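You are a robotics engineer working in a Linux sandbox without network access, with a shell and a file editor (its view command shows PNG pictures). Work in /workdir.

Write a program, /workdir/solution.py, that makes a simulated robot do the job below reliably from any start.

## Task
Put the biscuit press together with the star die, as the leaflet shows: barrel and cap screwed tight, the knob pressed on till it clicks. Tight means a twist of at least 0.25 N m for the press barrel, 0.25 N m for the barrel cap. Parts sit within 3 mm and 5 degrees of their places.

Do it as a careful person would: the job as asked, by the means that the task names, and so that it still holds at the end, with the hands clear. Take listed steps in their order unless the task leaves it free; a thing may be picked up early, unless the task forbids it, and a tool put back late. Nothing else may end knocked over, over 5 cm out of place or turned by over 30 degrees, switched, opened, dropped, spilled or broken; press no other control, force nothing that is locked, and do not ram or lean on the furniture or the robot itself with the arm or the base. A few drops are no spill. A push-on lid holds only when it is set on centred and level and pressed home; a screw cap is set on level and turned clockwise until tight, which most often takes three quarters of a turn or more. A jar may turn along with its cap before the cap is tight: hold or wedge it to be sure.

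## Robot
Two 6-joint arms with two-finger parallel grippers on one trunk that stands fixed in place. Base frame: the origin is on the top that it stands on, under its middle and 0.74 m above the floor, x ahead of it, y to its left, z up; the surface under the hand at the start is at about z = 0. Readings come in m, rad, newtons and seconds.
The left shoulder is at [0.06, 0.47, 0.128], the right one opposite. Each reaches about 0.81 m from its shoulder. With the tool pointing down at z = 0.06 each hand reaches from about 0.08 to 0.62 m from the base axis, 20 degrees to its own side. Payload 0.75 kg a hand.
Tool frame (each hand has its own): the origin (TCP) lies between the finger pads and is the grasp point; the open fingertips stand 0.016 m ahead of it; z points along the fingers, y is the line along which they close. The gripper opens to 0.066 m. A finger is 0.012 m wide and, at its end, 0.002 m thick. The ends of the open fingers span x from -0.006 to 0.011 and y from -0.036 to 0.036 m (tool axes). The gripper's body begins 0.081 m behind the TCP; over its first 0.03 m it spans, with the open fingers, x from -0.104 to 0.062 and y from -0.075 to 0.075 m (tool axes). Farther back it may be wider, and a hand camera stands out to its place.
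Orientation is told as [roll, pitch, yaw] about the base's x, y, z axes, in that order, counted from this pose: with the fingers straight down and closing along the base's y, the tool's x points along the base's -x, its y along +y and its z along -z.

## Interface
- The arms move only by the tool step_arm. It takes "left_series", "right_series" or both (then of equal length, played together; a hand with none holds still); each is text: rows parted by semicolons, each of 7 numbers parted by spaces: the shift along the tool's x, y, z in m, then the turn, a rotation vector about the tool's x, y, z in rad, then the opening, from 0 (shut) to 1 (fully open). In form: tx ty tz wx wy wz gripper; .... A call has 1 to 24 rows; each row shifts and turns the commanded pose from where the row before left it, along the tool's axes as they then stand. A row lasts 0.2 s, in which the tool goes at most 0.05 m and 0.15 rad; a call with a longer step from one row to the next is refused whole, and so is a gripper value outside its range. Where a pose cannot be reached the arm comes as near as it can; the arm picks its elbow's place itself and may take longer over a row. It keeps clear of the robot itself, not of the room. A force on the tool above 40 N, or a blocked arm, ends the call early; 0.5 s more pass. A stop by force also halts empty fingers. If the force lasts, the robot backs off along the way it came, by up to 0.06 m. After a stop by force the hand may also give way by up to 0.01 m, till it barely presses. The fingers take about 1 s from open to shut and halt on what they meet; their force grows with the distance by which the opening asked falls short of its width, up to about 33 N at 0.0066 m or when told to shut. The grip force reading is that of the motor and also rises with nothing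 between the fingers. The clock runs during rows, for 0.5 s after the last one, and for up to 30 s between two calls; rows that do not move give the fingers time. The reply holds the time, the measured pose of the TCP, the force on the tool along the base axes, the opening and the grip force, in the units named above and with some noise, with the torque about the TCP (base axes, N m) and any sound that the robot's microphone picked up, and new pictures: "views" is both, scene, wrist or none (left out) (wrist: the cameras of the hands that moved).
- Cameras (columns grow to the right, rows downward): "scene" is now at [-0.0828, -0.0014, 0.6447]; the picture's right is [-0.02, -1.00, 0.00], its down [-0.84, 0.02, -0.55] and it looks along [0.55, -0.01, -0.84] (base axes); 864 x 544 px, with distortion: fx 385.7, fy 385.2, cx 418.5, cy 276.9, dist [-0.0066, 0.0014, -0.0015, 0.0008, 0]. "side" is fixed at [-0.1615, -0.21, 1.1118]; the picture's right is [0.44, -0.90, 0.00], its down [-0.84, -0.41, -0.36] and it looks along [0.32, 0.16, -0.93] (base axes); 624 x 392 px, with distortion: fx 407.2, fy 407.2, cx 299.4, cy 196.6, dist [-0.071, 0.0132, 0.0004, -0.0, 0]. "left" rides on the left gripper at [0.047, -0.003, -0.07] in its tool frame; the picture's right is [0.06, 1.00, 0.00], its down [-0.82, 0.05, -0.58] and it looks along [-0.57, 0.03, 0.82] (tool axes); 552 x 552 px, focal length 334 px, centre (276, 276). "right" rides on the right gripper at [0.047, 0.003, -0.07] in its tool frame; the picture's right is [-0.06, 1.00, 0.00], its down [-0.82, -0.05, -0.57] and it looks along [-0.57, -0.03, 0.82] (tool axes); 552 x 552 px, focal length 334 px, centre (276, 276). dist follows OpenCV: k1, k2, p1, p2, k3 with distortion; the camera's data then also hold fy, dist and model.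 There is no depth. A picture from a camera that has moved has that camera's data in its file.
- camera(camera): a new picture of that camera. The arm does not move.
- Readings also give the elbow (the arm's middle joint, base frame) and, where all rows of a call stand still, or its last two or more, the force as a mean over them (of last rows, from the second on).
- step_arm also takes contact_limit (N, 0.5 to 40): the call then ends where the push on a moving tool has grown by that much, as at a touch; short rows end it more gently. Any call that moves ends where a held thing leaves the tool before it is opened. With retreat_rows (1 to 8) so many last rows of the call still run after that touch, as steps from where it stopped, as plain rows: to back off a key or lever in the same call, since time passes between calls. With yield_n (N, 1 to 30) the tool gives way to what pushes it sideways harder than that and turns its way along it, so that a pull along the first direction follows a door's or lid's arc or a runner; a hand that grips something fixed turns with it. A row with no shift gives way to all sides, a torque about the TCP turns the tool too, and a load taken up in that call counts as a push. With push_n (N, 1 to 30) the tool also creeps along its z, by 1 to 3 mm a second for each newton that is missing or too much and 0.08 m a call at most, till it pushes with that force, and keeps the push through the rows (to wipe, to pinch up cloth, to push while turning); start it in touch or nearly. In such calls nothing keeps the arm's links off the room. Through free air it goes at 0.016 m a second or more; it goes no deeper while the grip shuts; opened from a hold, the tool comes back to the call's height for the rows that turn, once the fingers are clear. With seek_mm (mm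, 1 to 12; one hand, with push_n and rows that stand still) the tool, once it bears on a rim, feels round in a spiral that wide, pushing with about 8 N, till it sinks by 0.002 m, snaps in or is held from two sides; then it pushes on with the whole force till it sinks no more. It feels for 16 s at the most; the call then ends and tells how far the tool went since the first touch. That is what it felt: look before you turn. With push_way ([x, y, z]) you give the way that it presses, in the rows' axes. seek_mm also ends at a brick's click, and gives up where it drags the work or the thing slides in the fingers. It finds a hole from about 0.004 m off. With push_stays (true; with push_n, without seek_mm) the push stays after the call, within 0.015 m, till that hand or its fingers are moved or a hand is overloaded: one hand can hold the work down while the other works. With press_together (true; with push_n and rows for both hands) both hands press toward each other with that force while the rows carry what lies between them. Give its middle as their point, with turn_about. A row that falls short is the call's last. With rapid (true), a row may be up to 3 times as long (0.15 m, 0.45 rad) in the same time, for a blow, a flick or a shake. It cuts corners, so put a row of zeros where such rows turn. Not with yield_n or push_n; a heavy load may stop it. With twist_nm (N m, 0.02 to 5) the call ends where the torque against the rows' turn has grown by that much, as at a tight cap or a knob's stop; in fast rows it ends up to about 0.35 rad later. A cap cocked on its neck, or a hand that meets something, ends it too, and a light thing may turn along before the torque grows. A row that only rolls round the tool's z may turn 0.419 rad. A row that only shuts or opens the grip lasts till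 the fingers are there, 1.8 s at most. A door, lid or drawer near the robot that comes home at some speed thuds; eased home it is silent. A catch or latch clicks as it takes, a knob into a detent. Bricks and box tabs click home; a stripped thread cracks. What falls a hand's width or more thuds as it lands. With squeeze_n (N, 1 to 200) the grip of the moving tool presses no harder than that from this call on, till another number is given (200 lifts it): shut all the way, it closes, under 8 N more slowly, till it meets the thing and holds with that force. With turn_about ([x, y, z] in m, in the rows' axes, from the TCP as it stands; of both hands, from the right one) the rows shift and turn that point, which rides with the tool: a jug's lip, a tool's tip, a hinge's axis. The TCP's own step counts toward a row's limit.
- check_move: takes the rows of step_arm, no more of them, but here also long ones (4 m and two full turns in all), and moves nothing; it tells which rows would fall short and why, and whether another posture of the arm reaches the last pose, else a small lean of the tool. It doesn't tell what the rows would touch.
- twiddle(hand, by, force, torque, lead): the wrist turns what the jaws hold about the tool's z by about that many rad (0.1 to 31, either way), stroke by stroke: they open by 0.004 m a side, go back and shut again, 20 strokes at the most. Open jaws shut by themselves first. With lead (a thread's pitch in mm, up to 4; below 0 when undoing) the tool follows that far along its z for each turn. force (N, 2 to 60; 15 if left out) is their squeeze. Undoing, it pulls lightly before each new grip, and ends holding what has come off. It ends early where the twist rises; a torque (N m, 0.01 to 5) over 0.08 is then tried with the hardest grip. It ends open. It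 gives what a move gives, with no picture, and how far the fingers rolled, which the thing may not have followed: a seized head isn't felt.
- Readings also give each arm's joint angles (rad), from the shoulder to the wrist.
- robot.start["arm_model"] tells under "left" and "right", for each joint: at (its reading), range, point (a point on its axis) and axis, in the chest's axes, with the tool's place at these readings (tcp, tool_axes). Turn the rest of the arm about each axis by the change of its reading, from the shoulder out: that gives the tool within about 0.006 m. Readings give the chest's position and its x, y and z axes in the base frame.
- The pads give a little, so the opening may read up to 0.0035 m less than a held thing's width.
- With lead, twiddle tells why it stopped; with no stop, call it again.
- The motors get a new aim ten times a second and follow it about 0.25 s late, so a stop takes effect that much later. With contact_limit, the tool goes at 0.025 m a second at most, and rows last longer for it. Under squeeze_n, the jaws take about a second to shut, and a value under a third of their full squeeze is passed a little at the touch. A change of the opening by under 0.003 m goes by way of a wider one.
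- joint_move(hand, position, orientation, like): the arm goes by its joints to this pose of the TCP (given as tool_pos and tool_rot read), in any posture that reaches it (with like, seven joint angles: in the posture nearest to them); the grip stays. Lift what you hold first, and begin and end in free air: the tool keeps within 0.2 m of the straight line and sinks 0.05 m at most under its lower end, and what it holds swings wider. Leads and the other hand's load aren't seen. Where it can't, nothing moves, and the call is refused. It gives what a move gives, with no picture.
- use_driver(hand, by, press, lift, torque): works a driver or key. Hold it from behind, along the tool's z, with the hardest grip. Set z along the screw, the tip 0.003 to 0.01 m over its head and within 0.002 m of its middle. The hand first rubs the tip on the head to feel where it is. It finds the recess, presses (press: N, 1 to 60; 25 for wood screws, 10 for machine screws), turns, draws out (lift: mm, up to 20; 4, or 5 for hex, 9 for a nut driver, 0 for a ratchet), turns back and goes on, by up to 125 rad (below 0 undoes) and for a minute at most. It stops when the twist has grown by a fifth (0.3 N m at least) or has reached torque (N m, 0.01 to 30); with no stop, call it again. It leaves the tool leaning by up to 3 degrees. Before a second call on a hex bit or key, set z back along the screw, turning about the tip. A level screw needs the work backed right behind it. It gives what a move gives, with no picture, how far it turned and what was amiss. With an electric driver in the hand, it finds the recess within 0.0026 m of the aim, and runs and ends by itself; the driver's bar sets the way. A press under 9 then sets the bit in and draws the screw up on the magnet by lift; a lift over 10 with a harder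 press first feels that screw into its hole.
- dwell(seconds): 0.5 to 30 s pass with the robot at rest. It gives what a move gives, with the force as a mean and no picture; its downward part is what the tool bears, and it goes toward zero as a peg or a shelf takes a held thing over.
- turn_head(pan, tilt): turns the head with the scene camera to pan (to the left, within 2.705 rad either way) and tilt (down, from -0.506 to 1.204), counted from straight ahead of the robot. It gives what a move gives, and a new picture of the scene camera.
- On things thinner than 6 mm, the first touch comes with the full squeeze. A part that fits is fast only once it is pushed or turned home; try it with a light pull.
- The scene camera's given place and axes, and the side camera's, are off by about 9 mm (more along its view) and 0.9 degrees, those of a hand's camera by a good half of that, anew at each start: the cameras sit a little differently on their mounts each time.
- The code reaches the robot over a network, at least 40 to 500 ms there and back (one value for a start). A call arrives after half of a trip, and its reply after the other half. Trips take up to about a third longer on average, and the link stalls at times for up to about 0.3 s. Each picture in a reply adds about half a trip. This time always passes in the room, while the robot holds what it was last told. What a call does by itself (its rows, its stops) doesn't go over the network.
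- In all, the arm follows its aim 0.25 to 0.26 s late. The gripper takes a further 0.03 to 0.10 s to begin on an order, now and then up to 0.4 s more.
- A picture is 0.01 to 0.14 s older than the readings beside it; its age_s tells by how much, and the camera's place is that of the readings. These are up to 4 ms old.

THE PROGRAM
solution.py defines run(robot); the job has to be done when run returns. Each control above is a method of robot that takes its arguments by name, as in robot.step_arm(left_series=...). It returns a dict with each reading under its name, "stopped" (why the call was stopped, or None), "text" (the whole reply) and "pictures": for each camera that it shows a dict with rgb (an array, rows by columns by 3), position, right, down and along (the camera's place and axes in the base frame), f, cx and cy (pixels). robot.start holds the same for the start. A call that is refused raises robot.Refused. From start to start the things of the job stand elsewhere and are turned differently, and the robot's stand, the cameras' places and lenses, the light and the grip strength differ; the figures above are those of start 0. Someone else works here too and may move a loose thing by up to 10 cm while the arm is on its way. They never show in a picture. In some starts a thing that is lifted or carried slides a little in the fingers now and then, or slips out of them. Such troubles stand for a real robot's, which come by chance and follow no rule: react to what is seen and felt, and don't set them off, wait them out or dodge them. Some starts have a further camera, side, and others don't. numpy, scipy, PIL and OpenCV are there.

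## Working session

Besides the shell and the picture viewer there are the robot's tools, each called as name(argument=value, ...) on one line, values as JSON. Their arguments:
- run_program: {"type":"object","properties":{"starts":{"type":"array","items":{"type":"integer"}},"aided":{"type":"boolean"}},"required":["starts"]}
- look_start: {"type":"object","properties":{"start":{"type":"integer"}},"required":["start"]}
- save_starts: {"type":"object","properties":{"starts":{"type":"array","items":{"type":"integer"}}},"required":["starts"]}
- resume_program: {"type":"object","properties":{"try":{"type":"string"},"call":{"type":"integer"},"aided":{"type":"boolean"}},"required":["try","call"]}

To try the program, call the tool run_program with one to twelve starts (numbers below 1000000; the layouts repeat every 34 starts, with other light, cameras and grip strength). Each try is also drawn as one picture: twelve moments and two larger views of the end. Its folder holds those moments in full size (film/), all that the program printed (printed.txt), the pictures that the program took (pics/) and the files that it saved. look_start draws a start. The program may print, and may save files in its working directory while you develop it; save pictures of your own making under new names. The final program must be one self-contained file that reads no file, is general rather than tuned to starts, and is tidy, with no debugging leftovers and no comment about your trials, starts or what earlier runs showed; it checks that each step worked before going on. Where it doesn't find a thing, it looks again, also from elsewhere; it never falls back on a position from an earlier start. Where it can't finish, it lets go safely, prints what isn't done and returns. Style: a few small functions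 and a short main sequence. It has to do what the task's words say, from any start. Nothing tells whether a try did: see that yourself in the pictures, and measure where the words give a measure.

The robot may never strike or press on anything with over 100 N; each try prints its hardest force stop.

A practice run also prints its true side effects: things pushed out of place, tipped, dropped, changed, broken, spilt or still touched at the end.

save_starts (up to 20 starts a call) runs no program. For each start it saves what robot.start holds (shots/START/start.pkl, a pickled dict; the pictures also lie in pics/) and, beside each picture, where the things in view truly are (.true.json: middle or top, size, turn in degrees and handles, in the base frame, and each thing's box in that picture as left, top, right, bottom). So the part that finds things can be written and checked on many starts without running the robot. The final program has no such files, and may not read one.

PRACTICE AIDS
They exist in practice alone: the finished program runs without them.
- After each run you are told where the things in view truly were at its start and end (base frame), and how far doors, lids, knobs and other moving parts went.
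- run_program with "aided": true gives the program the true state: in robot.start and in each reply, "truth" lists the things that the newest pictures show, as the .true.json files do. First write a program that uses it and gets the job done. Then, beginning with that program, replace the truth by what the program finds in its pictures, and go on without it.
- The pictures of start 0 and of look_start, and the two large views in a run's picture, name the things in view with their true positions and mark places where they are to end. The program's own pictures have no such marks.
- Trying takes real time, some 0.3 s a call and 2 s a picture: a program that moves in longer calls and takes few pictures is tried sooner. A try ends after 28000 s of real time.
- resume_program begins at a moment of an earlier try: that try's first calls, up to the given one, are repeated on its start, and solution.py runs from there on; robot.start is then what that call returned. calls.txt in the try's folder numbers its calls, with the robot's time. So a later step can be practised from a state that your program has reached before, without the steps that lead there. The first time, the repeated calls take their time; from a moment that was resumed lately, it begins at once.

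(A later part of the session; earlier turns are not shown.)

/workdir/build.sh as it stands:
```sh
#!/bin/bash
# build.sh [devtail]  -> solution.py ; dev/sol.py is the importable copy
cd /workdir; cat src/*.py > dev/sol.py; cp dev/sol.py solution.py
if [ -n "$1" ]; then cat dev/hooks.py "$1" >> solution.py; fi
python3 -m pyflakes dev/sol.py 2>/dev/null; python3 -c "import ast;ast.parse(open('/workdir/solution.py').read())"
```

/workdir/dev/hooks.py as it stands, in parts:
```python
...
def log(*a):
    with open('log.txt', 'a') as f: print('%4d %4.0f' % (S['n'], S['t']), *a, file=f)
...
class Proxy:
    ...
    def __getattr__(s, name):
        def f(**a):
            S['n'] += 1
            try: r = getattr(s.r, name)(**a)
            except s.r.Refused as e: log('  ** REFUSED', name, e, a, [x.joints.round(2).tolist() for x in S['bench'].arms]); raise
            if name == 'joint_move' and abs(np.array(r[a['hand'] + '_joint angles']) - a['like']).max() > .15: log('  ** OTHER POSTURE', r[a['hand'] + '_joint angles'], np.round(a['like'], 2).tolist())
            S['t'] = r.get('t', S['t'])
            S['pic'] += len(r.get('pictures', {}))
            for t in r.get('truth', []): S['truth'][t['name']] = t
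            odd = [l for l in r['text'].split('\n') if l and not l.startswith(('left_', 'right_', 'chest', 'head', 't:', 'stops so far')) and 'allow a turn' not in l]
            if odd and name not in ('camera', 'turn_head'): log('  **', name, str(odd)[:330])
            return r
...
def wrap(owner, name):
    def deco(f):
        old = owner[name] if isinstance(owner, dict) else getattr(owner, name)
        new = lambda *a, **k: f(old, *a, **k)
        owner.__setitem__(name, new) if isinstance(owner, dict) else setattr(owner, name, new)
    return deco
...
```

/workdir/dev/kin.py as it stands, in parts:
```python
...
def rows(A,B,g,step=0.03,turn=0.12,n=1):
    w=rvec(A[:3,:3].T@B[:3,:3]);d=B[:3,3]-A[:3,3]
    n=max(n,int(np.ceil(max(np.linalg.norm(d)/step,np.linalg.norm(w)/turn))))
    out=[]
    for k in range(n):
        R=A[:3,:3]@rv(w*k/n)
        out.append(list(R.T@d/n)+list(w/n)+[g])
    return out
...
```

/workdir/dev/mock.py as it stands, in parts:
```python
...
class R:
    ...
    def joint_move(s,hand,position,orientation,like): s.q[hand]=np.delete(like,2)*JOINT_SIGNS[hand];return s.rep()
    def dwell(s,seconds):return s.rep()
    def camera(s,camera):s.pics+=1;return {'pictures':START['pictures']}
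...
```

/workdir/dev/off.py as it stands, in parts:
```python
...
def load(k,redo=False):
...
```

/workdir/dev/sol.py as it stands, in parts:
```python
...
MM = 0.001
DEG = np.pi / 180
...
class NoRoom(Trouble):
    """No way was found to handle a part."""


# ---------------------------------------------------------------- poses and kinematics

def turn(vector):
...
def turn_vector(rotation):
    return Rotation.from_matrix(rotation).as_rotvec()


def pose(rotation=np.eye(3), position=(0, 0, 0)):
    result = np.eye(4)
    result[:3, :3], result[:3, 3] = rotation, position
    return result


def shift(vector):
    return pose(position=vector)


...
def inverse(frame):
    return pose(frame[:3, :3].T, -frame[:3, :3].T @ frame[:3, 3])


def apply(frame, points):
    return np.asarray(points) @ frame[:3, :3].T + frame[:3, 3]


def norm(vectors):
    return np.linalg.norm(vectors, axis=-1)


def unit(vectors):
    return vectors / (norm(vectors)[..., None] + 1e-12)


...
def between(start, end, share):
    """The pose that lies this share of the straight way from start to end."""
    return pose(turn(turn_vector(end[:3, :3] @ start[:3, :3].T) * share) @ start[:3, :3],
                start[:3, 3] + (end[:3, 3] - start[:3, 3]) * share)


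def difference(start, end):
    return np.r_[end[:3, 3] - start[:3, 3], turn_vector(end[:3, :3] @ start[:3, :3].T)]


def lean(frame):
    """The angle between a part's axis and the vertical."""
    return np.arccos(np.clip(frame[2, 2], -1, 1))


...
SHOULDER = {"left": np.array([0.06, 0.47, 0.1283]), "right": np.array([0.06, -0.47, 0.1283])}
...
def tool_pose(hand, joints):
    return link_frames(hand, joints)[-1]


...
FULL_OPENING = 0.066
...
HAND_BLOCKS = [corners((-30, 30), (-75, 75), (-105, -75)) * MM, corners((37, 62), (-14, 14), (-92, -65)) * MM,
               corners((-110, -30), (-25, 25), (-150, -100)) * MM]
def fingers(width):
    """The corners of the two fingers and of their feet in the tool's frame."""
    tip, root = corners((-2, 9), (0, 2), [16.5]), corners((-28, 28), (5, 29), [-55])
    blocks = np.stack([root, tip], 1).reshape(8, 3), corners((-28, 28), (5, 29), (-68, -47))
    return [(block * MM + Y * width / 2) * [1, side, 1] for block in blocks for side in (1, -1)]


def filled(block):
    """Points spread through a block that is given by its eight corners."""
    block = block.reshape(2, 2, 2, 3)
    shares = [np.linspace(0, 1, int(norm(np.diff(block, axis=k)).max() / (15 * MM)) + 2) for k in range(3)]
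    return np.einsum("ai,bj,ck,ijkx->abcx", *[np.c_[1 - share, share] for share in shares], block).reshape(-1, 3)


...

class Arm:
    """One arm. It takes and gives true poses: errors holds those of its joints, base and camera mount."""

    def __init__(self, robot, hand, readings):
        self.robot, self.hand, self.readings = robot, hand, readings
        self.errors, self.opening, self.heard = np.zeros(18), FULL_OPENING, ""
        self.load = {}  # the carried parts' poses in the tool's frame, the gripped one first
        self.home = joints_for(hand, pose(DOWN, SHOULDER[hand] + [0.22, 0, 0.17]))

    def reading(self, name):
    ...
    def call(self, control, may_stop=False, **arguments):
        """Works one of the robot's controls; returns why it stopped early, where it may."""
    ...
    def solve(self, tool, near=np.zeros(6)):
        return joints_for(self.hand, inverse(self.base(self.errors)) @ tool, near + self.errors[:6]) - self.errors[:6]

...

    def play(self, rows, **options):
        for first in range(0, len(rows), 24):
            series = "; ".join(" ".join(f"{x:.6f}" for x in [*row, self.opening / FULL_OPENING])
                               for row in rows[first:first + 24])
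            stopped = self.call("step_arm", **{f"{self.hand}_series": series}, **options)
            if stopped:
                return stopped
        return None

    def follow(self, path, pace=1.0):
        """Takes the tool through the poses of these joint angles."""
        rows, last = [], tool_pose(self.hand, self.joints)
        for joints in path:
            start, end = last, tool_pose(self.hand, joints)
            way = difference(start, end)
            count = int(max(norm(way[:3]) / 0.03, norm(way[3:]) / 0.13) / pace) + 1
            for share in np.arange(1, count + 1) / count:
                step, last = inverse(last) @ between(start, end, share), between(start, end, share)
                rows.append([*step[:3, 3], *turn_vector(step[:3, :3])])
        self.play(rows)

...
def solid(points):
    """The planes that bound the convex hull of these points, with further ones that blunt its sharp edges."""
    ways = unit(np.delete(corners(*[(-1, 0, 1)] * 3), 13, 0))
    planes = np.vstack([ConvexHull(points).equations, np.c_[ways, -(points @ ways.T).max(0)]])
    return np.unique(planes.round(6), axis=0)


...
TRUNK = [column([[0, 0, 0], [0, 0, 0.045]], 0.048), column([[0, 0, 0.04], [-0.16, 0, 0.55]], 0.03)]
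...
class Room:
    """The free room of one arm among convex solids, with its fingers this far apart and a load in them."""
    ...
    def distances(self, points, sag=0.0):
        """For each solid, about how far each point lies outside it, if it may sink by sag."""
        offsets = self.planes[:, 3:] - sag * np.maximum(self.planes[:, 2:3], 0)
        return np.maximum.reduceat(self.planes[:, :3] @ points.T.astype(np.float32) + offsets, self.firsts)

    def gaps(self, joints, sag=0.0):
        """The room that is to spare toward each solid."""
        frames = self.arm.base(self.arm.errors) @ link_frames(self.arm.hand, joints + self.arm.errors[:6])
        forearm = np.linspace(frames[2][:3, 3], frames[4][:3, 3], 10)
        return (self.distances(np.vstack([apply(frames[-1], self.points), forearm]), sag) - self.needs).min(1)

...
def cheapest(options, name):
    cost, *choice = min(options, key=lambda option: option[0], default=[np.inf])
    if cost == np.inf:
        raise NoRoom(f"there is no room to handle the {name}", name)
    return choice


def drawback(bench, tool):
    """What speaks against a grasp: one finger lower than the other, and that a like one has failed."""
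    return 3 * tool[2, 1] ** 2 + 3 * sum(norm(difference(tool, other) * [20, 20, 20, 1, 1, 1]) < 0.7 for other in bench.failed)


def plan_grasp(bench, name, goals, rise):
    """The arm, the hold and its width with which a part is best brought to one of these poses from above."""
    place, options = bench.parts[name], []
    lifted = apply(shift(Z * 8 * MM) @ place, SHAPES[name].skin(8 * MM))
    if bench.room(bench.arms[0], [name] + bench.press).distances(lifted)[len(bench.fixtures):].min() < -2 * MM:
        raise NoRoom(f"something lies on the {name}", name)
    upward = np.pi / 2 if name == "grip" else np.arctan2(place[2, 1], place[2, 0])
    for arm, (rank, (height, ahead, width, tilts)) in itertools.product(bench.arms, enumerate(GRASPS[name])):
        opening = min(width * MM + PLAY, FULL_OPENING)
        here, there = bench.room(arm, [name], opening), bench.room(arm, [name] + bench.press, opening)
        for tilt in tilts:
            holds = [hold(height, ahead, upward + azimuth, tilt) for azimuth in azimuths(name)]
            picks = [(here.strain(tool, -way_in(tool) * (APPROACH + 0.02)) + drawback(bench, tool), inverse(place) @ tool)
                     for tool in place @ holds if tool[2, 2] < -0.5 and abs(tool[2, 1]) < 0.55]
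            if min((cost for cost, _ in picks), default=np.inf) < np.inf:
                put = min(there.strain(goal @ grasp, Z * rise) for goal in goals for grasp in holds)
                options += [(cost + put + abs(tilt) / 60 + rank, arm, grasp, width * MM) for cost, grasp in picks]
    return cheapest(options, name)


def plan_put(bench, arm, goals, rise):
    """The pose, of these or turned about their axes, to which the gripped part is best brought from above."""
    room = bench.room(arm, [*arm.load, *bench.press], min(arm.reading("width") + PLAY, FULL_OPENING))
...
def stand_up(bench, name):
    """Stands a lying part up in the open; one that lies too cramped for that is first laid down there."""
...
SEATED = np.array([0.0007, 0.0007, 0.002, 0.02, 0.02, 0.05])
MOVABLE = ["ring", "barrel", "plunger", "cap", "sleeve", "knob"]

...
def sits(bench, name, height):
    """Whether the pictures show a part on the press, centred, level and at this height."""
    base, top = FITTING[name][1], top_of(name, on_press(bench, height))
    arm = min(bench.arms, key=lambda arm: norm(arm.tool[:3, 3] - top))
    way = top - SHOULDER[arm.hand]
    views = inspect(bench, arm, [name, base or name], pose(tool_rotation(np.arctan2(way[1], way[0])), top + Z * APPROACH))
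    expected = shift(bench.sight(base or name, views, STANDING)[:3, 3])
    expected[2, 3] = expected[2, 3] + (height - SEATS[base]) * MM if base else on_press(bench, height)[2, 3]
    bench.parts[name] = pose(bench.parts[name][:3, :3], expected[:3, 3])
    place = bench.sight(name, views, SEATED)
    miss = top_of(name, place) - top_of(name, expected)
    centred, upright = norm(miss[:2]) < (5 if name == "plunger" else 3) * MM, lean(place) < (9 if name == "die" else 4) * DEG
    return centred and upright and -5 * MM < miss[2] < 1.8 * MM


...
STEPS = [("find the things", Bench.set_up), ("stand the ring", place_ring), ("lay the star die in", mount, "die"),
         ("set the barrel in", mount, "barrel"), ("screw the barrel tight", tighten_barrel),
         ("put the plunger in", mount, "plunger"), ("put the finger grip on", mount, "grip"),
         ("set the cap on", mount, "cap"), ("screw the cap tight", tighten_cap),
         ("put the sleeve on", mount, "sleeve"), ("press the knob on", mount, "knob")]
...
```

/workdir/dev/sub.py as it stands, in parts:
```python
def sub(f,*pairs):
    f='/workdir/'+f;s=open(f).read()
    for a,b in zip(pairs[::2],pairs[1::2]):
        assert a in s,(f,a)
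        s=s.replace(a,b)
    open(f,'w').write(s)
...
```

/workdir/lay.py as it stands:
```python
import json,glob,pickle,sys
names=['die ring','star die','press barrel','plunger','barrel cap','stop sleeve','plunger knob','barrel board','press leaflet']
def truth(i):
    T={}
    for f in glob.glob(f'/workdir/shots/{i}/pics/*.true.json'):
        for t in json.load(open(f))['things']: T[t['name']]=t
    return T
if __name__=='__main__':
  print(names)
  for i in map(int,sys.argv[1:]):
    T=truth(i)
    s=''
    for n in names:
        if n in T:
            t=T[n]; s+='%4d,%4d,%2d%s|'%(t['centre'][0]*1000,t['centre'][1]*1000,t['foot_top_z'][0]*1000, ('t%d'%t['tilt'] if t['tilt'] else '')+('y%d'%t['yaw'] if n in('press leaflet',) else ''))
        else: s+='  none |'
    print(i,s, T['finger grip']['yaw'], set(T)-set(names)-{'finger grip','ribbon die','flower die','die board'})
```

```bash
cd /workdir && export OMP_NUM_THREADS=1 && cat dev/ck.py; cat > dev/t12.py <<'EOF'
import sys,pickle,glob;sys.path[:0]=['/workdir/dev']
from sol import *
np.set_printoptions(precision=3,suppress=True,linewidth=200)
out=pickle.load(open('/workdir/runs/043_start47/probe.pkl','rb'))[:400]
base=SHOULDER['right']*[1,1,0]
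T=np.array([o[0] for o in out]);bad=np.array(['no clear posture' in o[3] and 'body' in o[3] for o in out]);ok=np.array(['no clear posture' not in o[3] for o in out])
print(bad.sum(),ok.sum())
groups={'finger':np.vstack([filled(f) for f in fingers(.04)]),'rail':filled(HAND_BLOCKS[0]),'cube':filled(HAND_BLOCKS[1]),'d405':filled(HAND_BLOCKS[2]),'axis':np.outer(np.arange(12,22),-Z/100)}
room=Room(Arm(None,'right',{}),[solid(p) for p in TRUNK[2:]],.04)
def feats(T): return [room.distances(apply(T,p)).min(1)[2:] for p in groups.values()]
F=np.array([feats(t) for t in T])*1e3
g=np.array([room.gaps(o[1])[2:].min() for o in out])*1e3
for lo in range(-30,40,5): m=(g>=lo)&(g<lo+5);print(lo,(bad&m).sum(),(ok&m).sum())
for i in np.where(bad&(g>-6))[0]: print('%.0f'%g[i],F[i].round().tolist(),out[i][1].round(2),out[i][3][70:130])
EOF
python3 dev/t12.py
```

```text
import sys,pickle,glob;sys.path.insert(0,'/workdir/dev')
from sol import *
np.set_printoptions(precision=2,suppress=True,linewidth=200)
class R:
    start={}
def setq(b,i,q,w=.066):
    h=b.arms[i].hand;q=np.array(q,float);b.arms[i].readings.update({h+'_joint angles':np.insert(q*JOINT_SIGNS[h],2,0),h+'_tool_pos':tool_pose(h,q)[:3,3],h+'_width':w})
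def ck(run,call):
    k,n,state,arms,pics=pickle.load(open(glob.glob('/workdir/runs/%s*/ck_*_%s.pkl'%(run,call))[-1],'rb'))
    b=Bench(R());vars(b).update(state);[vars(x).update(s) for x,s in zip(b.arms,arms)]
    for i in (0,1): setq(b,i,b.arms[i].home)
    return b
95 304
-30 0 0
-25 7 1
-20 34 5
-15 31 16
-10 12 25
-5 9 27
0 1 16
5 0 32
10 1 32
15 0 48
20 0 36
25 0 31
30 0 29
35 0 3
-2 [[12.0, 28.0], [27.0, 8.0], [52.0, 81.0], [88.0, 52.0], [99.0, 99.0]] [-0.04  0.02  2.58 -0.62  1.2   2.71] t's body; short by 0.011 m and 0.087 rad; no clear posture r
-1 [[2.0, 4.0], [47.0, 17.0], [87.0, 24.0], [87.0, 91.0], [111.0, 96.0]] [0.8  0.   2.51 0.31 1.41 0.25] t's body; short by 0.068 m and 0.175 rad; no clear posture r
-1 [[14.0, 44.0], [54.0, 37.0], [39.0, 9.0], [99.0, 90.0], [103.0, 61.0]] [ 1.85 -0.42  2.77  0.02  0.64 -0.09] t's body; short by 0.012 m and 0.052 rad; no clear posture r
-4 [[23.0, 52.0], [6.0, 20.0], [50.0, 79.0], [77.0, 69.0], [86.0, 88.0]] [ 1.08  0.1   2.72 -1.19  1.05  2.77] t's body; short by 0.016 m and 0.07 rad; no clear posture re
13 [[21.0, 46.0], [29.0, 23.0], [58.0, 87.0], [91.0, 70.0], [102.0, 103.0]] [ 0.73  0.04  2.57 -0.76  1.22  2.68] t's body; short by 0.006 m and 0.035 rad; no clear posture r
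-2 [[2.0, 23.0], [43.0, 22.0], [85.0, 45.0], [90.0, 98.0], [121.0, 110.0]] [ 0.91  0.05  2.48 -0.41  1.4  -0.32] t's body; short by 0.011 m and 0.07 rad; no clear posture re
-4 [[-1.0, 22.0], [34.0, 25.0], [54.0, 83.0], [89.0, 49.0], [103.0, 110.0]] [-1.3   0.14  2.47  0.45  1.41 -2.87] t's body; short by 0.037 m and 0.192 rad; no clear posture r
-4 [[19.0, 34.0], [47.0, 6.0], [84.0, 88.0], [50.0, 46.0], [103.0, 79.0]] [ 1.21 -0.31  2.71  0.45  0.73  1.42] t's body; short by 0.009 m and 0.017 rad; no clear posture r
-3 [[4.0, 33.0], [9.0, 7.0], [39.0, 68.0], [73.0, 57.0], [73.0, 83.0]] [ 0.64  0.1   2.7  -0.98  1.15  2.8 ] t's body; short by 0.024 m and 0.14 rad; no clear posture re
-5 [[-2.0, 11.0], [28.0, 7.0], [45.0, 72.0], [92.0, 43.0], [102.0, 99.0]] [ 1.    0.11  2.52 -0.5   1.41  2.86] t's body; short by 0.035 m and 0.227 rad; no clear posture r
-1 [[15.0, 38.0], [29.0, 9.0], [89.0, 76.0], [35.0, 58.0], [87.0, 82.0]] [ 0.84 -0.01  2.69 -0.94  1.19 -0.46] t's body; short by 0.011 m and 0.087 rad; no clear posture r
1 [[18.0, 37.0], [45.0, 11.0], [70.0, 74.0], [66.0, 67.0], [103.0, 85.0]] [ 0.46 -0.24  2.67  0.43  0.86  0.97] t's body; short by 0.003 m and 0.0 rad; no clear posture rea
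```

```bash
cd /workdir && export OMP_NUM_THREADS=1 && grep -n "STEP 2" -A28 runs/044_start38/log.txt | cut -c1-200; grep -n "STEP 1 " -A32 runs/044_start37/log.txt | cut -c1-200; grep -h "ERR" runs/044_*/log.txt | awk '{$1="";$2="";print}' | sort | cut -c1-60
```

```text
44: 233  279 STEP 2 set the barrel in cpu 37
45- 234  282 checkpoint call 234
46- 239  287   grasp barrel left tilt 0 q [-1.   0.4  1.4 -0.   1.3  1.4]
47- 247  300     sight barrel [318.8  94.1   8.1] tilt [-0.   0.1] moved [-0.2  0.5  0.2] share 0.89 
48- 263  317     creep left left 0.2 miss [-0.4 -0.3 -0.2] calls 11 F [ 2.3 -2.3  3.6] q [-1.   0.4  1.5 -0.   1.3  1.4]
49- 264  319     grip left w 50.1 gf 32.8 moved [-0.1  0.2 -2.1] F [ 2.3 -3.6  9.7]
50- 267  322     measure barrel [315.2  99.4  36.8] tilt [ 1.1 -1.8] moved [0.  0.2 0.4] share 0.84 
51- 273  332     measure barrel [152.8  43.3  53.2] tilt [ 0.2 -0.7] moved [-0.1  0.   0. ] share 0.79 
52- 277  337     measure barrel [153.2 -75.2  47. ] tilt [ 0.3 -1.3] moved [-0. -0.  0.] share 0.77 0.77 0.76 0.77
53- 277  337     sight ring [123.4 -18.3  -0.7] tilt [-0.  -0.1] moved [ 0.   0.3 -0.8] share 0.92 
54- 284  348     measure barrel [122.6 -18.5  36.9] tilt [0.2 0.2] moved [-0.   0.1  0. ] share 0.79 
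55- 291  355     creep left left 4.2 miss [-0.5 -0.2 -4.2] calls 7 F [ 0.7 -5.7  9. ] q [-1.4  0.5  1.3 -0.   1.4 -1.5]
56- 291  355     ERR barrel [-0.6 -0.   0.6] tool [ 0.6 -0.1 -0.6] abs [ 2.8  1.7 -0.1] [ 3.4  1.7 -0.7]
57- 292  367   ** step_arm ['the left tool went since the first touch: [0.0087, 0.0014, -0.0018]']
58- 292  367     SEEK moved [ 8.6  0.4 -4.8] F [-3.1 11.5 10. ]
59- 294  368     measure barrel [131.1 -16.4  15. ] tilt [ 1.1 -0.9] moved [-0.5  1.5  2.7] share 0.76 0.52 0.59 0.76
60- 295  371     ease 9.4 -> 1.8 dz -0.0
61- 296  373     grip left w 63.4 gf 0.0 moved [ 1.4  0.8 -6.1] F [-1.8  8.  -1.3]
62- 297  374     route m 0.015 2 ends -0 24 inspect
63- 304  382     sight ring [132.4 -16.6  -0.4] tilt [-0. -0.] moved [ 1.3 -0.1  0.4] share 0.80 
64- 304  382     sight barrel [132.2 -16.3  14.9] tilt [-0.  -0.2] moved [-0.2  0.1  0.2] share 0.78 
65- 304  382    SITS barrel True
66- 304  382 STEP 3 screw the barrel tight cpu 53
67- 305  384 checkpoint call 305
68- 310  390   worker right [-30.   0.  80.] [-0.1 -1.  -0.2]
69- 319  405     sight barrel [132.8 -17.1  15.2] tilt [-0.1 -0.1] moved [ 0.5 -0.8  0.4] share 0.92 
70- 336  422     creep right left -1.2 miss [-0.3 -0.1  1.2] calls 12 F [0.7 1.  3. ] q [ 1.4  0.4  1.4 -0.   1.3 -2.7]
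71- 337  424     grip right w 51.3 gf 33.0 moved [-0.1  0.1 -0.2] F [-0.8 -7.6  1.3]
72- 339  434      j5 2.46 Mz 0.07 other 0.02 F [ 1.6  1.6 12.2] [132.7 -18.4 108.7] w 51.3
28: 175  218 STEP 1 lay the star die in cpu 30
29- 176  220 checkpoint call 176
30- 177  220   grasp die right tilt 0 q [ 1.3 -0.1  2.4  0.   0.9 -0.2]
31- 186  232     sight die [ 131.9 -235.7   16. ] tilt [-0.1 -0.3] moved [-0.1  0.5 -0.1] share 0.89 
32- 202  248     creep right left -0.1 miss [-0.4 -0.2  0.1] calls 11 F [-1.   0.4  5.7] q [ 1.3 -0.1  2.4  0.   0.9 -0.2]
33- 203  250     grip right w 45.8 gf 30.3 moved [-0.1 -0.2 -0.4] F [ 0.4 -1.2  9.6]
34- 206  253     measure die [ 130.1 -240.4   55.8] tilt [0.4 1.2] moved [ 0.2 -0.1 -0.3] share 0.81 
35- 210  258     measure die [159.6 -63.7  54.1] tilt [-0.1  0.9] moved [ 0.2 -0.2 -0.4] share 0.80 
36- 213  262     measure die [187.6  -2.7  52.9] tilt [-0.2  0.9] moved [ 0.1  0.  -0.1] share 0.88 
37- 213  262     sight ring [160.3   0.9   0.4] tilt [-0.1 -0.1] moved [0.6 0.9 0.4] share 0.91 
38- 217  267   ** step_arm ['stopped in row 1 (right hand): the held thing left the tool; the commanded pose is now the measured one']
39- 217  267 !!!! TROUBLE stopped in row 1 (right hand): the held thing left the tool; the commanded pose is now the measured one ['come_over', 'hover', 'line', 'follow', 'play', 'call']
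40- 218  268     grip right w 13.8 gf 0.1 moved [0.1 0.  0.1] F [ 0.  -0.5 -0.6]
41- 223  274    not there: die 1
42- 279  341    not there: die 11
43- 279  341    search die [159.7  -1.1  12.2] tilt [-0.6  3.9]
44- 287  352     sight ring [159.6   0.4   0.3] tilt [-0. -0.] moved [-0.7 -0.5 -0.1] share 0.91 
45- 287  352     sight die [160.2   0.3   3.1] tilt [-1.1  3.9] moved [ 0.6 -0.1 -1.2] share 0.79 
46- 287  352    SITS die True
47- 287  352 STEP 2 set the barrel in cpu 41
48- 288  354 checkpoint call 288
49- 292  358   grasp barrel left tilt 0 q [-1.8  0.1  1.9  0.   1.1 -0.6]
50- 302  374     sight barrel [  0.8 122.6   0.2] tilt [0.  0.1] moved [-0.4 -0.1 -0. ] share 0.92 
51- 318  391     creep left left -0.2 miss [-0.4 -0.2  0.2] calls 11 F [ 0.3 -0.8  3.5] q [-1.8  0.1  1.9  0.   1.1 -0.6]
52- 319  393     grip left w 51.8 gf 29.8 moved [-0.1  0.  -1.3] F [ 0.  -1.3  8.6]
53- 322  396     measure barrel [  2.4 129.8  35.7] tilt [-0.3 -2. ] moved [0.1 0.1 0.1] share 0.90 
54- 328  404     measure barrel [217.5 -25.8  48.4] tilt [ 0.4 -1.3] moved [-0.1 -0.  -0. ] share 0.92 
55- 331  407     measure barrel [100.6   5.   35. ] tilt [ 0.3 -2.8] moved [-0.  0.  0.] share 0.88 
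56- 331  407     sight ring [159.6   0.5   0.5] tilt [ 0.  -0.1] moved [-0.1  0.1  0.2] share 0.90 
57- 338  415     measure barrel [161.2   0.1  35.8] tilt [ 0. -0.] moved [ 0.  0. -0.] share 0.86 
58- 348  424     creep left left 0.2 miss [-0.1  0.2 -0.2] calls 10 F [-1.5  7.8  5.8] q [-1.4  0.5  1.3  0.   1.4  0.5]
59- 348  424     ERR barrel [ 0.6 -0.3 -0.7] tool [-0.1  0.7  0.7] abs [ 3.2 -0.9 -0.2] [ 2.6 -0.5  0.5]
60- 349  425     ease 5.8 -> 2.3 dz -0.0
  ERR barrel [ 0. -0.5 0.1] tool [-0.2 0.4 -0.1] abs [-0.5 0
  ERR barrel [ 0.1 -0.2 0.2] tool [ 0.2 -0.2 -0.1] abs [-2. 
  ERR barrel [ 0.4 -0.1 0.2] tool [ 0.4 0.1 -0.2] abs [-2.9 
  ERR barrel [ 0.6 -0.3 -0.7] tool [-0.1 0.7 0.7] abs [ 3.2 
  ERR barrel [-0.6 -0. 0.6] tool [ 0.6 -0.1 -0.6] abs [ 2.8 
  ERR barrel [-0.6 -0.9 -0.1] tool [ 0.6 -0.9 0.1] abs [ 1.6
  ERR barrel [-0.7 0.8 0.8] tool [-0.3 -1. -0.8] abs [1. 0.8
  ERR barrel [-0.9 -0.6 -0.6] tool [ 1. -0.4 0.6] abs [-0.9 
  ERR cap [ 0.1 0.9 -1.6] tool [-1.2 0.4 1.3] abs [ 2.1 -0.1
  ERR cap [ 0.4 -0.2 -0.3] tool [-0. -0.5 0.3] abs [-0.4 0.4
  ERR cap [ 0.9 0.7 -0.5] tool [-1. -0.6 0.3] abs [-1.2 0.4 
  ERR cap [ 1. -0. -0.3] tool [-0.8 0.7 0.1] abs [ 3.3 -1.2 
  ERR cap [-0.2 -0.2 -1.2] tool [ 0.2 -0.2 1.2] abs [ 2.3 1.
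  ERR cap [-0.2 0.6 -1.9] tool [-0.1 0.6 1.9] abs [-0.9 1.7 
  ERR cap [-0.5 0.1 0.4] tool [-0.1 -0.5 -0.4] abs [1.4 0.5 
  ERR cap [-0.6 -0.1 0.1] tool [0.5 0.3 0. ] abs [-4.3 -1.2 
  ERR die [ 0.1 0.3 -0.4] tool [-0.3 -0.1 0.4] abs [-0.1 0.9
  ERR die [ 0.3 0. -1.6] tool [-0.4 -0. 1.6] abs [-3. -0.7 -
  ERR die [-0.1 0.1 -1.5] tool [0.1 0.1 1.5] abs [ 2.1 0.5 -
  ERR die [-0.2 -0.2 -1.4] tool [0. 0.3 1.4] abs [ 1.9 -1. -
  ERR die [-0.2 0. -1. ] tool [0. 0.2 1. ] abs [ 2.5 1.3 -0.
  ERR die [-0.8 0.2 -1.5] tool [-0.2 0.8 1.5] abs [-0.7 2.2 
  ERR die [0.4 0.2 0.1] tool [-0.3 0.3 -0.1] abs [-0.6 1.3 0
  ERR grip [ 0.1 -0.7 -0.4] tool [ 0.7 -0.1 0.4] abs [ 3.1 -
  ERR grip [ 0.4 0.6 -1. ] tool [-0.7 -0.4 0.9] abs [-3.2 -0
  ERR grip [-0.4 -0.7 1.4] tool [ 0.6 0.5 -1.3] abs [-1. 0.8
  ERR grip [-0.4 0.7 -0.8] tool [-0.7 0.4 0.8] abs [ 1.2 -0.
  ERR grip [-0.5 0.4 0.8] tool [-0.4 0.5 -0.8] abs [1.1 0.4 
  ERR grip [-1. -0.3 0. ] tool [ 0.3 1. -0. ] abs [ 2.3 1.5 
  ERR grip [-1.5 -0.5 0.9] tool [ 0.4 1.4 -1. ] abs [-2.7 -0
  ERR grip [0.6 0.7 0. ] tool [-0.7 -0.6 -0.1] abs [0.1 1.9 
  ERR knob [ 0.4 -1.5 -1.3] tool [ 1.8 -0.3 0.9] abs [-0.6 0
  ERR knob [ 1.1 -0.5 -0.3] tool [ 0.6 -1.1 0.1] abs [ 1.6 -
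  ERR knob [-0.1 0.6 -0.7] tool [ 0.8 -0. 0.5] abs [ 2.5 2.5
  ERR knob [-0.2 -0.5 0.3] tool [ 0.4 0.2 -0.4] abs [ 1.4 -0
  ERR knob [-0.4 -2. 0.4] tool [ 1.9 0.2 -0.8] abs [ 2.6 -2.
  ERR knob [-0.6 0.6 0.1] tool [ 0.5 -0.6 -0.2] abs [-3.6 0.
  ERR knob [-1.7 2.4 -1.7] tool [ 3.1 -0.7 1. ] abs [-1.9 1.
  ERR plunger [ 0.1 -0.4 0.7] tool [ 0.2 -0.2 -0.8] abs [-0.
  ERR plunger [ 0.1 0.1 -0. ] tool [-0. -0.1 0. ] abs [2.6 1
  ERR plunger [ 1. -0.5 0.1] tool [-0.7 0.9 0.1] abs [-2.9 -
  ERR plunger [-0.6 -0.5 0.8] tool [ 0.5 0.3 -1. ] abs [-0.8
  ERR plunger [-0.6 0.2 0.7] tool [ 0.1 -0.6 -0.8] abs [ 1.6
  ERR plunger [-0.6 0.3 0.3] tool [ 0.4 -0.5 -0.4] abs [ 2.7
  ERR plunger [-0.8 -0.3 0.2] tool [ 0.4 0.8 -0.3] abs [ 1. 
  ERR plunger [1. 0. 0.1] tool [-0.4 0.9 -0. ] abs [-0.8 0.1
  ERR sleeve [ 1.1 0.8 -2.7] tool [-1.3 -0.2 2.7] abs [ 2. 0
  ERR sleeve [-0.2 -0.2 -0.7] tool [0.1 0.2 0.7] abs [ 2.9 1
  ERR sleeve [-0.2 0. -0.9] tool [-0.2 0.1 0.9] abs [ 2.9 -0
  ERR sleeve [-0.4 1. -0.4] tool [-0.9 0.5 0.7] abs [1.5 1.4
  ERR sleeve [-0.5 -0.8 -3.2] tool [-1.3 -0.8 3. ] abs [-0.3
  ERR sleeve [-1.4 -0.6 -0.2] tool [ 0.2 -1.6 0.2] abs [-3.6
  ERR sleeve [-1.4 0. -2.4] tool [-0.9 0.9 2.4] abs [-1.2 1.
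```

```bash
cd /workdir && export OMP_NUM_THREADS=1 && cat dev/sub.py && cat > /tmp/p.py <<'EOF'
import sys;sys.path.insert(0,'/workdir/dev')
from sub import *
sub('d_arm','''    def play(self, rows, **options):
        for first in range(0, len(rows), 24):
            series = "; ".join(" ".join(f"{x:.6f}" for x in [*row, self.opening / FULL_OPENING])
                               for row in rows[first:first + 24])
            stopped = self.call("step_arm", **{f"{self.hand}_series": series}, **options)
''','''    def series(self, rows):
        lines = [" ".join(f"{x:.6f}" for x in [*row, self.opening / FULL_OPENING]) for row in rows]
        return {f"{self.hand}_series": "; ".join(lines)}

    def admits(self, tool):
        """Whether the robot, which keeps the arm well off its own body, has a little room to spare at this pose."""
        tool = shift(unit(SHOULDER[self.hand] * [1, 1, -1] - tool[:3, 3]) * 5 * MM) @ tool
        step = inverse(tool_pose(self.hand, self.joints)) @ tool_pose(self.hand, self.solve(tool))
        return "no clear posture" not in self.robot.check_move(**self.series([row_for(step)]))["text"]

    def play(self, rows, **options):
        for first in range(0, len(rows), 24):
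            stopped = self.call("step_arm", **self.series(rows[first:first + 24]), **options)
''')
sub('d_arm','''                step, last = inverse(last) @ between(start, end, share), between(start, end, share)
                rows.append([*step[:3, 3], *turn_vector(step[:3, :3])])
''','''                rows.append(row_for(inverse(last) @ between(start, end, share)))
                last = between(start, end, share)
''')
sub('d_arm','''class Arm:
''','''def row_for(step):
    return np.r_[step[:3, 3], turn_vector(step[:3, :3])]


class Arm:
''')
sub('i_plan','''    return 3 * tool[2, 1] ** 2 + 3 * sum(norm(difference(tool, other) * [20, 20, 20, 1, 1, 1]) < 0.7 for other in bench.failed)
''','''    failures = sum(norm(difference(tool, other) * [20, 20, 20, 1, 1, 1]) < 0.7 for other in bench.failed)
    return 3 * tool[2, 1] ** 2 + (3 * failures if failures < 2 else np.inf)
''')
sub('i_plan','''for cost, grasp in picks]
    return cheapest(options, name)
''','''for cost, grasp in picks]
    for cost, arm, grasp, width in sorted(options, key=lambda option: option[0])[:40]:
        if cost < np.inf and arm.admits(place @ grasp):
            return arm, grasp, width
    raise NoRoom(name)
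''')
sub('i_plan','''raise NoRoom(f"there is no room to handle the {name}", name)''','raise NoRoom(name)')
sub('i_plan','''raise NoRoom(f"something lies on the {name}", name)''','raise NoRoom(name)')
sub('a_geometry','''    """No way was found to handle a part."""
''','''    """No way was found to handle a part."""

    def __init__(self, part):
        super().__init__(f"there is no room to handle the {part}", part)
''')
sub('k_steps','''    centred, upright = norm(miss[:2]) < (5 if name == "plunger" else 3) * MM, lean(place) < (9 if name == "die" else 4) * DEG
    return centred and upright and -5 * MM < miss[2] < 1.8 * MM
''','''    centred = norm(miss[:2]) < (5 if name == "plunger" else 3) * MM
    return centred and lean(place) < LEANS.get(name, 4) * DEG and -5 * MM < miss[2] < 1.8 * MM
''')
sub('k_steps','''MOVABLE = [''','''LEANS = {"die": 9, "sleeve": 12, "knob": 12}  # in degrees, for the parts whose lean the pictures show only roughly
MOVABLE = [''')
EOF
python3 /tmp/p.py; cat > dev/e16.py <<'EOF'

def _sleeve(b):
    if lean(b.parts['sleeve']) > 1: stand_up(b, 'sleeve')
def _knob(b):
    if lean(b.parts['knob']) > 1: stand_up(b, 'knob')
STEPS[1:] = [('sleeve', _sleeve), ('knob', _knob)]
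EOF
cat >> dev/hooks.py <<'EOF'
@wrap(Arm, 'admits')
def _(old, arm, T):
    r = old(arm, T)
    if not r: log('    not admitted', arm.hand, arm.solve(T))
    return r
EOF
sed -i "s/if odd and name not in ('camera', 'turn_head')/if odd and name not in ('camera', 'turn_head', 'check_move')/" dev/hooks.py
sed -i "s/    def dwell(s,seconds):return s.rep()/    def dwell(s,seconds):return s.rep()\n    def check_move(s,**a):return {'text':''}/" dev/mock.py
./build.sh dev/e16.py
```

```text
def sub(f,*pairs):
    f='/workdir/'+f;s=open(f).read()
    for a,b in zip(pairs[::2],pairs[1::2]):
        assert a in s,(f,a)
        s=s.replace(a,b)
    open(f,'w').write(s)
def cut(f,a,b,new):
    f='/workdir/'+f;s=open(f).read();i=s.index(a);j=s.index(b,i) if b else len(s)
    open(f,'w').write(s[:i]+new+s[j:])Traceback (most recent call last):
  File "/tmp/p.py", line 3, in <module>
    sub('d_arm','''    def play(self, rows, **options):
    ~~~^^^^^^^^^^^^^^^^^^^^^^^^^^^^^^^^^^^^^^^^^^^^^^^^
            for first in range(0, len(rows), 24):
            ^^^^^^^^^^^^^^^^^^^^^^^^^^^^^^^^^^^^^
    ...<15 lines>...
                stopped = self.call("step_arm", **self.series(rows[first:first + 24]), **options)
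                ^^^^^^^^^^^^^^^^^^^^^^^^^^^^^^^^^^^^^^^^^^^^^^^^^^^^^^^^^^^^^^^^^^^^^^^^^^^^^^^^^
    ''')
    ^^^^
  File "/workdir/dev/sub.py", line 2, in sub
    f='/workdir/'+f;s=open(f).read()
                      ~~~~^^^
FileNotFoundError: [Errno 2] No such file or directory: '/workdir/d_arm'
```

```bash
cd /workdir && export OMP_NUM_THREADS=1 && sed -i "s#f='/workdir/'+f;#f='/workdir/'+(f if '.' in f else 'src/'+f+'.py');#" dev/sub.py && python3 /tmp/p.py && ./build.sh dev/e16.py && echo ok
```

```text
ok
```

run_program(starts=[47,81,115], aided=true)

```text
start 47: the program ran to its end; ended at 294 s after 245 calls; force stops 0; side effects: none; picture: runs/045_start47/film.png
truly, at the start (base frame, m): die ring middle [0.299, -0.071, 0.009], turned -85.0 degrees; star die middle [0.178, -0.285, 0.019], turned 90.0 degrees; plunger middle [0.103, -0.13, 0.078], turned -176.0 degrees; finger grip middle [0.288, -0.26, 0.019], turned -90.0 degrees; stop sleeve middle [0.224, -0.418, 0.009], turned 0.0 degrees; press barrel middle [0.047, 0.142, 0.055], turned 60.0 degrees; barrel cap middle [0.245, 0.281, 0.008], turned 89.0 degrees; plunger knob middle [0.13, 0.017, 0.015], turned 152.0 degrees; barrel board middle [0.238, 0.12, 0.004], turned -90.0 degrees; press leaflet middle [0.489, -0.075, 0.133], turned -81.0 degrees; die board middle [0.238, -0.285, 0.008], turned -90.0 degrees; flower die middle [0.178, -0.21, 0.019], turned 90.0 degrees; ribbon die middle [0.178, -0.36, 0.019], turned 90.0 degrees
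truly, at the end (base frame, m): die ring middle [0.299, -0.071, 0.009], turned -85.0 degrees; star die middle [0.178, -0.285, 0.019], turned 90.0 degrees; plunger middle [0.103, -0.13, 0.078], turned -176.0 degrees; finger grip middle [0.288, -0.26, 0.019], turned -90.0 degrees; stop sleeve middle [0.18, 0.149, 0.02], turned -116.0 degrees; press barrel middle [0.047, 0.142, 0.055], turned 60.0 degrees; barrel cap middle [0.245, 0.281, 0.008], turned 89.0 degrees; plunger knob middle [0.322, 0.399, 0.015], turned 113.0 degrees; ribbon die middle [0.178, -0.36, 0.019], turned 90.0 degrees; die board middle [0.238, -0.285, 0.008], turned -90.0 degrees; flower die middle [0.178, -0.21, 0.019], turned 90.0 degrees; yellow t-shirt middle [0.2, -0.793, 0.011]
The press is put together.

start 81: the program ran to its end; ended at 731 s after 654 calls; force stops 0; side effects: none; picture: runs/045_start81/film.png
truly, at the start (base frame, m): die ring middle [0.299, -0.071, 0.009], turned -85.0 degrees; star die middle [0.178, -0.285, 0.019], turned 90.0 degrees; plunger middle [0.103, -0.13, 0.078], turned -176.0 degrees; finger grip middle [0.288, -0.26, 0.019], turned -90.0 degrees; stop sleeve middle [0.224, -0.418, 0.009], turned 0.0 degrees; press barrel middle [0.047, 0.142, 0.055], turned 60.0 degrees; barrel cap middle [0.245, 0.281, 0.008], turned 89.0 degrees; plunger knob middle [0.13, 0.017, 0.015], turned 152.0 degrees; barrel board middle [0.238, 0.12, 0.004], turned -90.0 degrees; press leaflet middle [0.489, -0.075, 0.133], turned -81.0 degrees; die board middle [0.238, -0.285, 0.008], turned -90.0 degrees; flower die middle [0.178, -0.21, 0.019], turned 90.0 degrees; ribbon die middle [0.178, -0.36, 0.019], turned 90.0 degrees
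truly, at the end (base frame, m): die ring middle [0.004, -0.225, 0.009], turned 152.0 degrees; star die middle [0.178, -0.285, 0.019], turned 90.0 degrees; plunger middle [0.102, -0.112, 0.078], turned 168.0 degrees; finger grip middle [0.288, -0.26, 0.019], turned -90.0 degrees; stop sleeve middle [-0.084, -0.206, 0.009], turned 3.0 degrees; press barrel middle [0.047, 0.142, 0.055], turned 60.0 degrees; barrel cap middle [0.245, 0.281, 0.008], turned 89.0 degrees; plunger knob middle [0.13, 0.017, 0.015], turned 152.0 degrees; ribbon die middle [0.178, -0.36, 0.019], turned 90.0 degrees; die board middle [0.238, -0.285, 0.008], turned -90.0 degrees; flower die middle [0.178, -0.21, 0.019], turned 90.0 degrees; yellow t-shirt middle [0.2, -0.793, 0.011]
Mishap: there is no room to handle the sleeve.
Mishap: there is no room to handle the sleeve.
Mishap: the fingers did not close on the sleeve.
Mishap: there is no room to handle the sleeve.
Mishap: there is no room to handle the sleeve.
Stopped: there is no room to handle the sleeve. Not done: sleeve, knob.

start 115: the program ran to its end; ended at 389 s after 324 calls; force stops 0; side effects: none; picture: runs/045_start115/film.png
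truly, at the start (base frame, m): die ring middle [0.298, -0.071, 0.009], turned -85.0 degrees; star die middle [0.178, -0.285, 0.019], turned 90.0 degrees; plunger middle [0.103, -0.13, 0.078], turned -176.0 degrees; finger grip middle [0.288, -0.26, 0.019], turned -90.0 degrees; stop sleeve middle [0.224, -0.418, 0.009], turned 0.0 degrees; press barrel middle [0.047, 0.142, 0.055], turned 60.0 degrees; barrel cap middle [0.245, 0.281, 0.008], turned 89.0 degrees; plunger knob middle [0.13, 0.017, 0.015], turned 152.0 degrees; barrel board middle [0.238, 0.12, 0.004], turned -90.0 degrees; press leaflet middle [0.489, -0.076, 0.133], turned -81.0 degrees; die board middle [0.238, -0.285, 0.008], turned -90.0 degrees; ribbon die middle [0.178, -0.36, 0.019], turned 90.0 degrees; flower die middle [0.178, -0.21, 0.019], turned 90.0 degrees
truly, at the end (base frame, m): die ring middle [0.298, -0.071, 0.009], turned -85.0 degrees; star die middle [0.178, -0.285, 0.019], turned 90.0 degrees; plunger middle [0.103, -0.13, 0.078], turned -176.0 degrees; finger grip middle [0.288, -0.26, 0.019], turned -90.0 degrees; stop sleeve middle [0.185, 0.15, 0.02], turned -9.0 degrees; press barrel middle [0.047, 0.142, 0.055], turned 60.0 degrees; barrel cap middle [0.245, 0.281, 0.008], turned 89.0 degrees; plunger knob middle [0.325, 0.399, 0.015], turned 107.0 degrees; ribbon die middle [0.178, -0.36, 0.019], turned 90.0 degrees; die board middle [0.238, -0.285, 0.008], turned -90.0 degrees; flower die middle [0.178, -0.21, 0.019], turned 90.0 degrees; yellow t-shirt middle [0.2, -0.793, 0.011]
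Mishap: the fingers did not get to the sleeve.
The press is put together.
```

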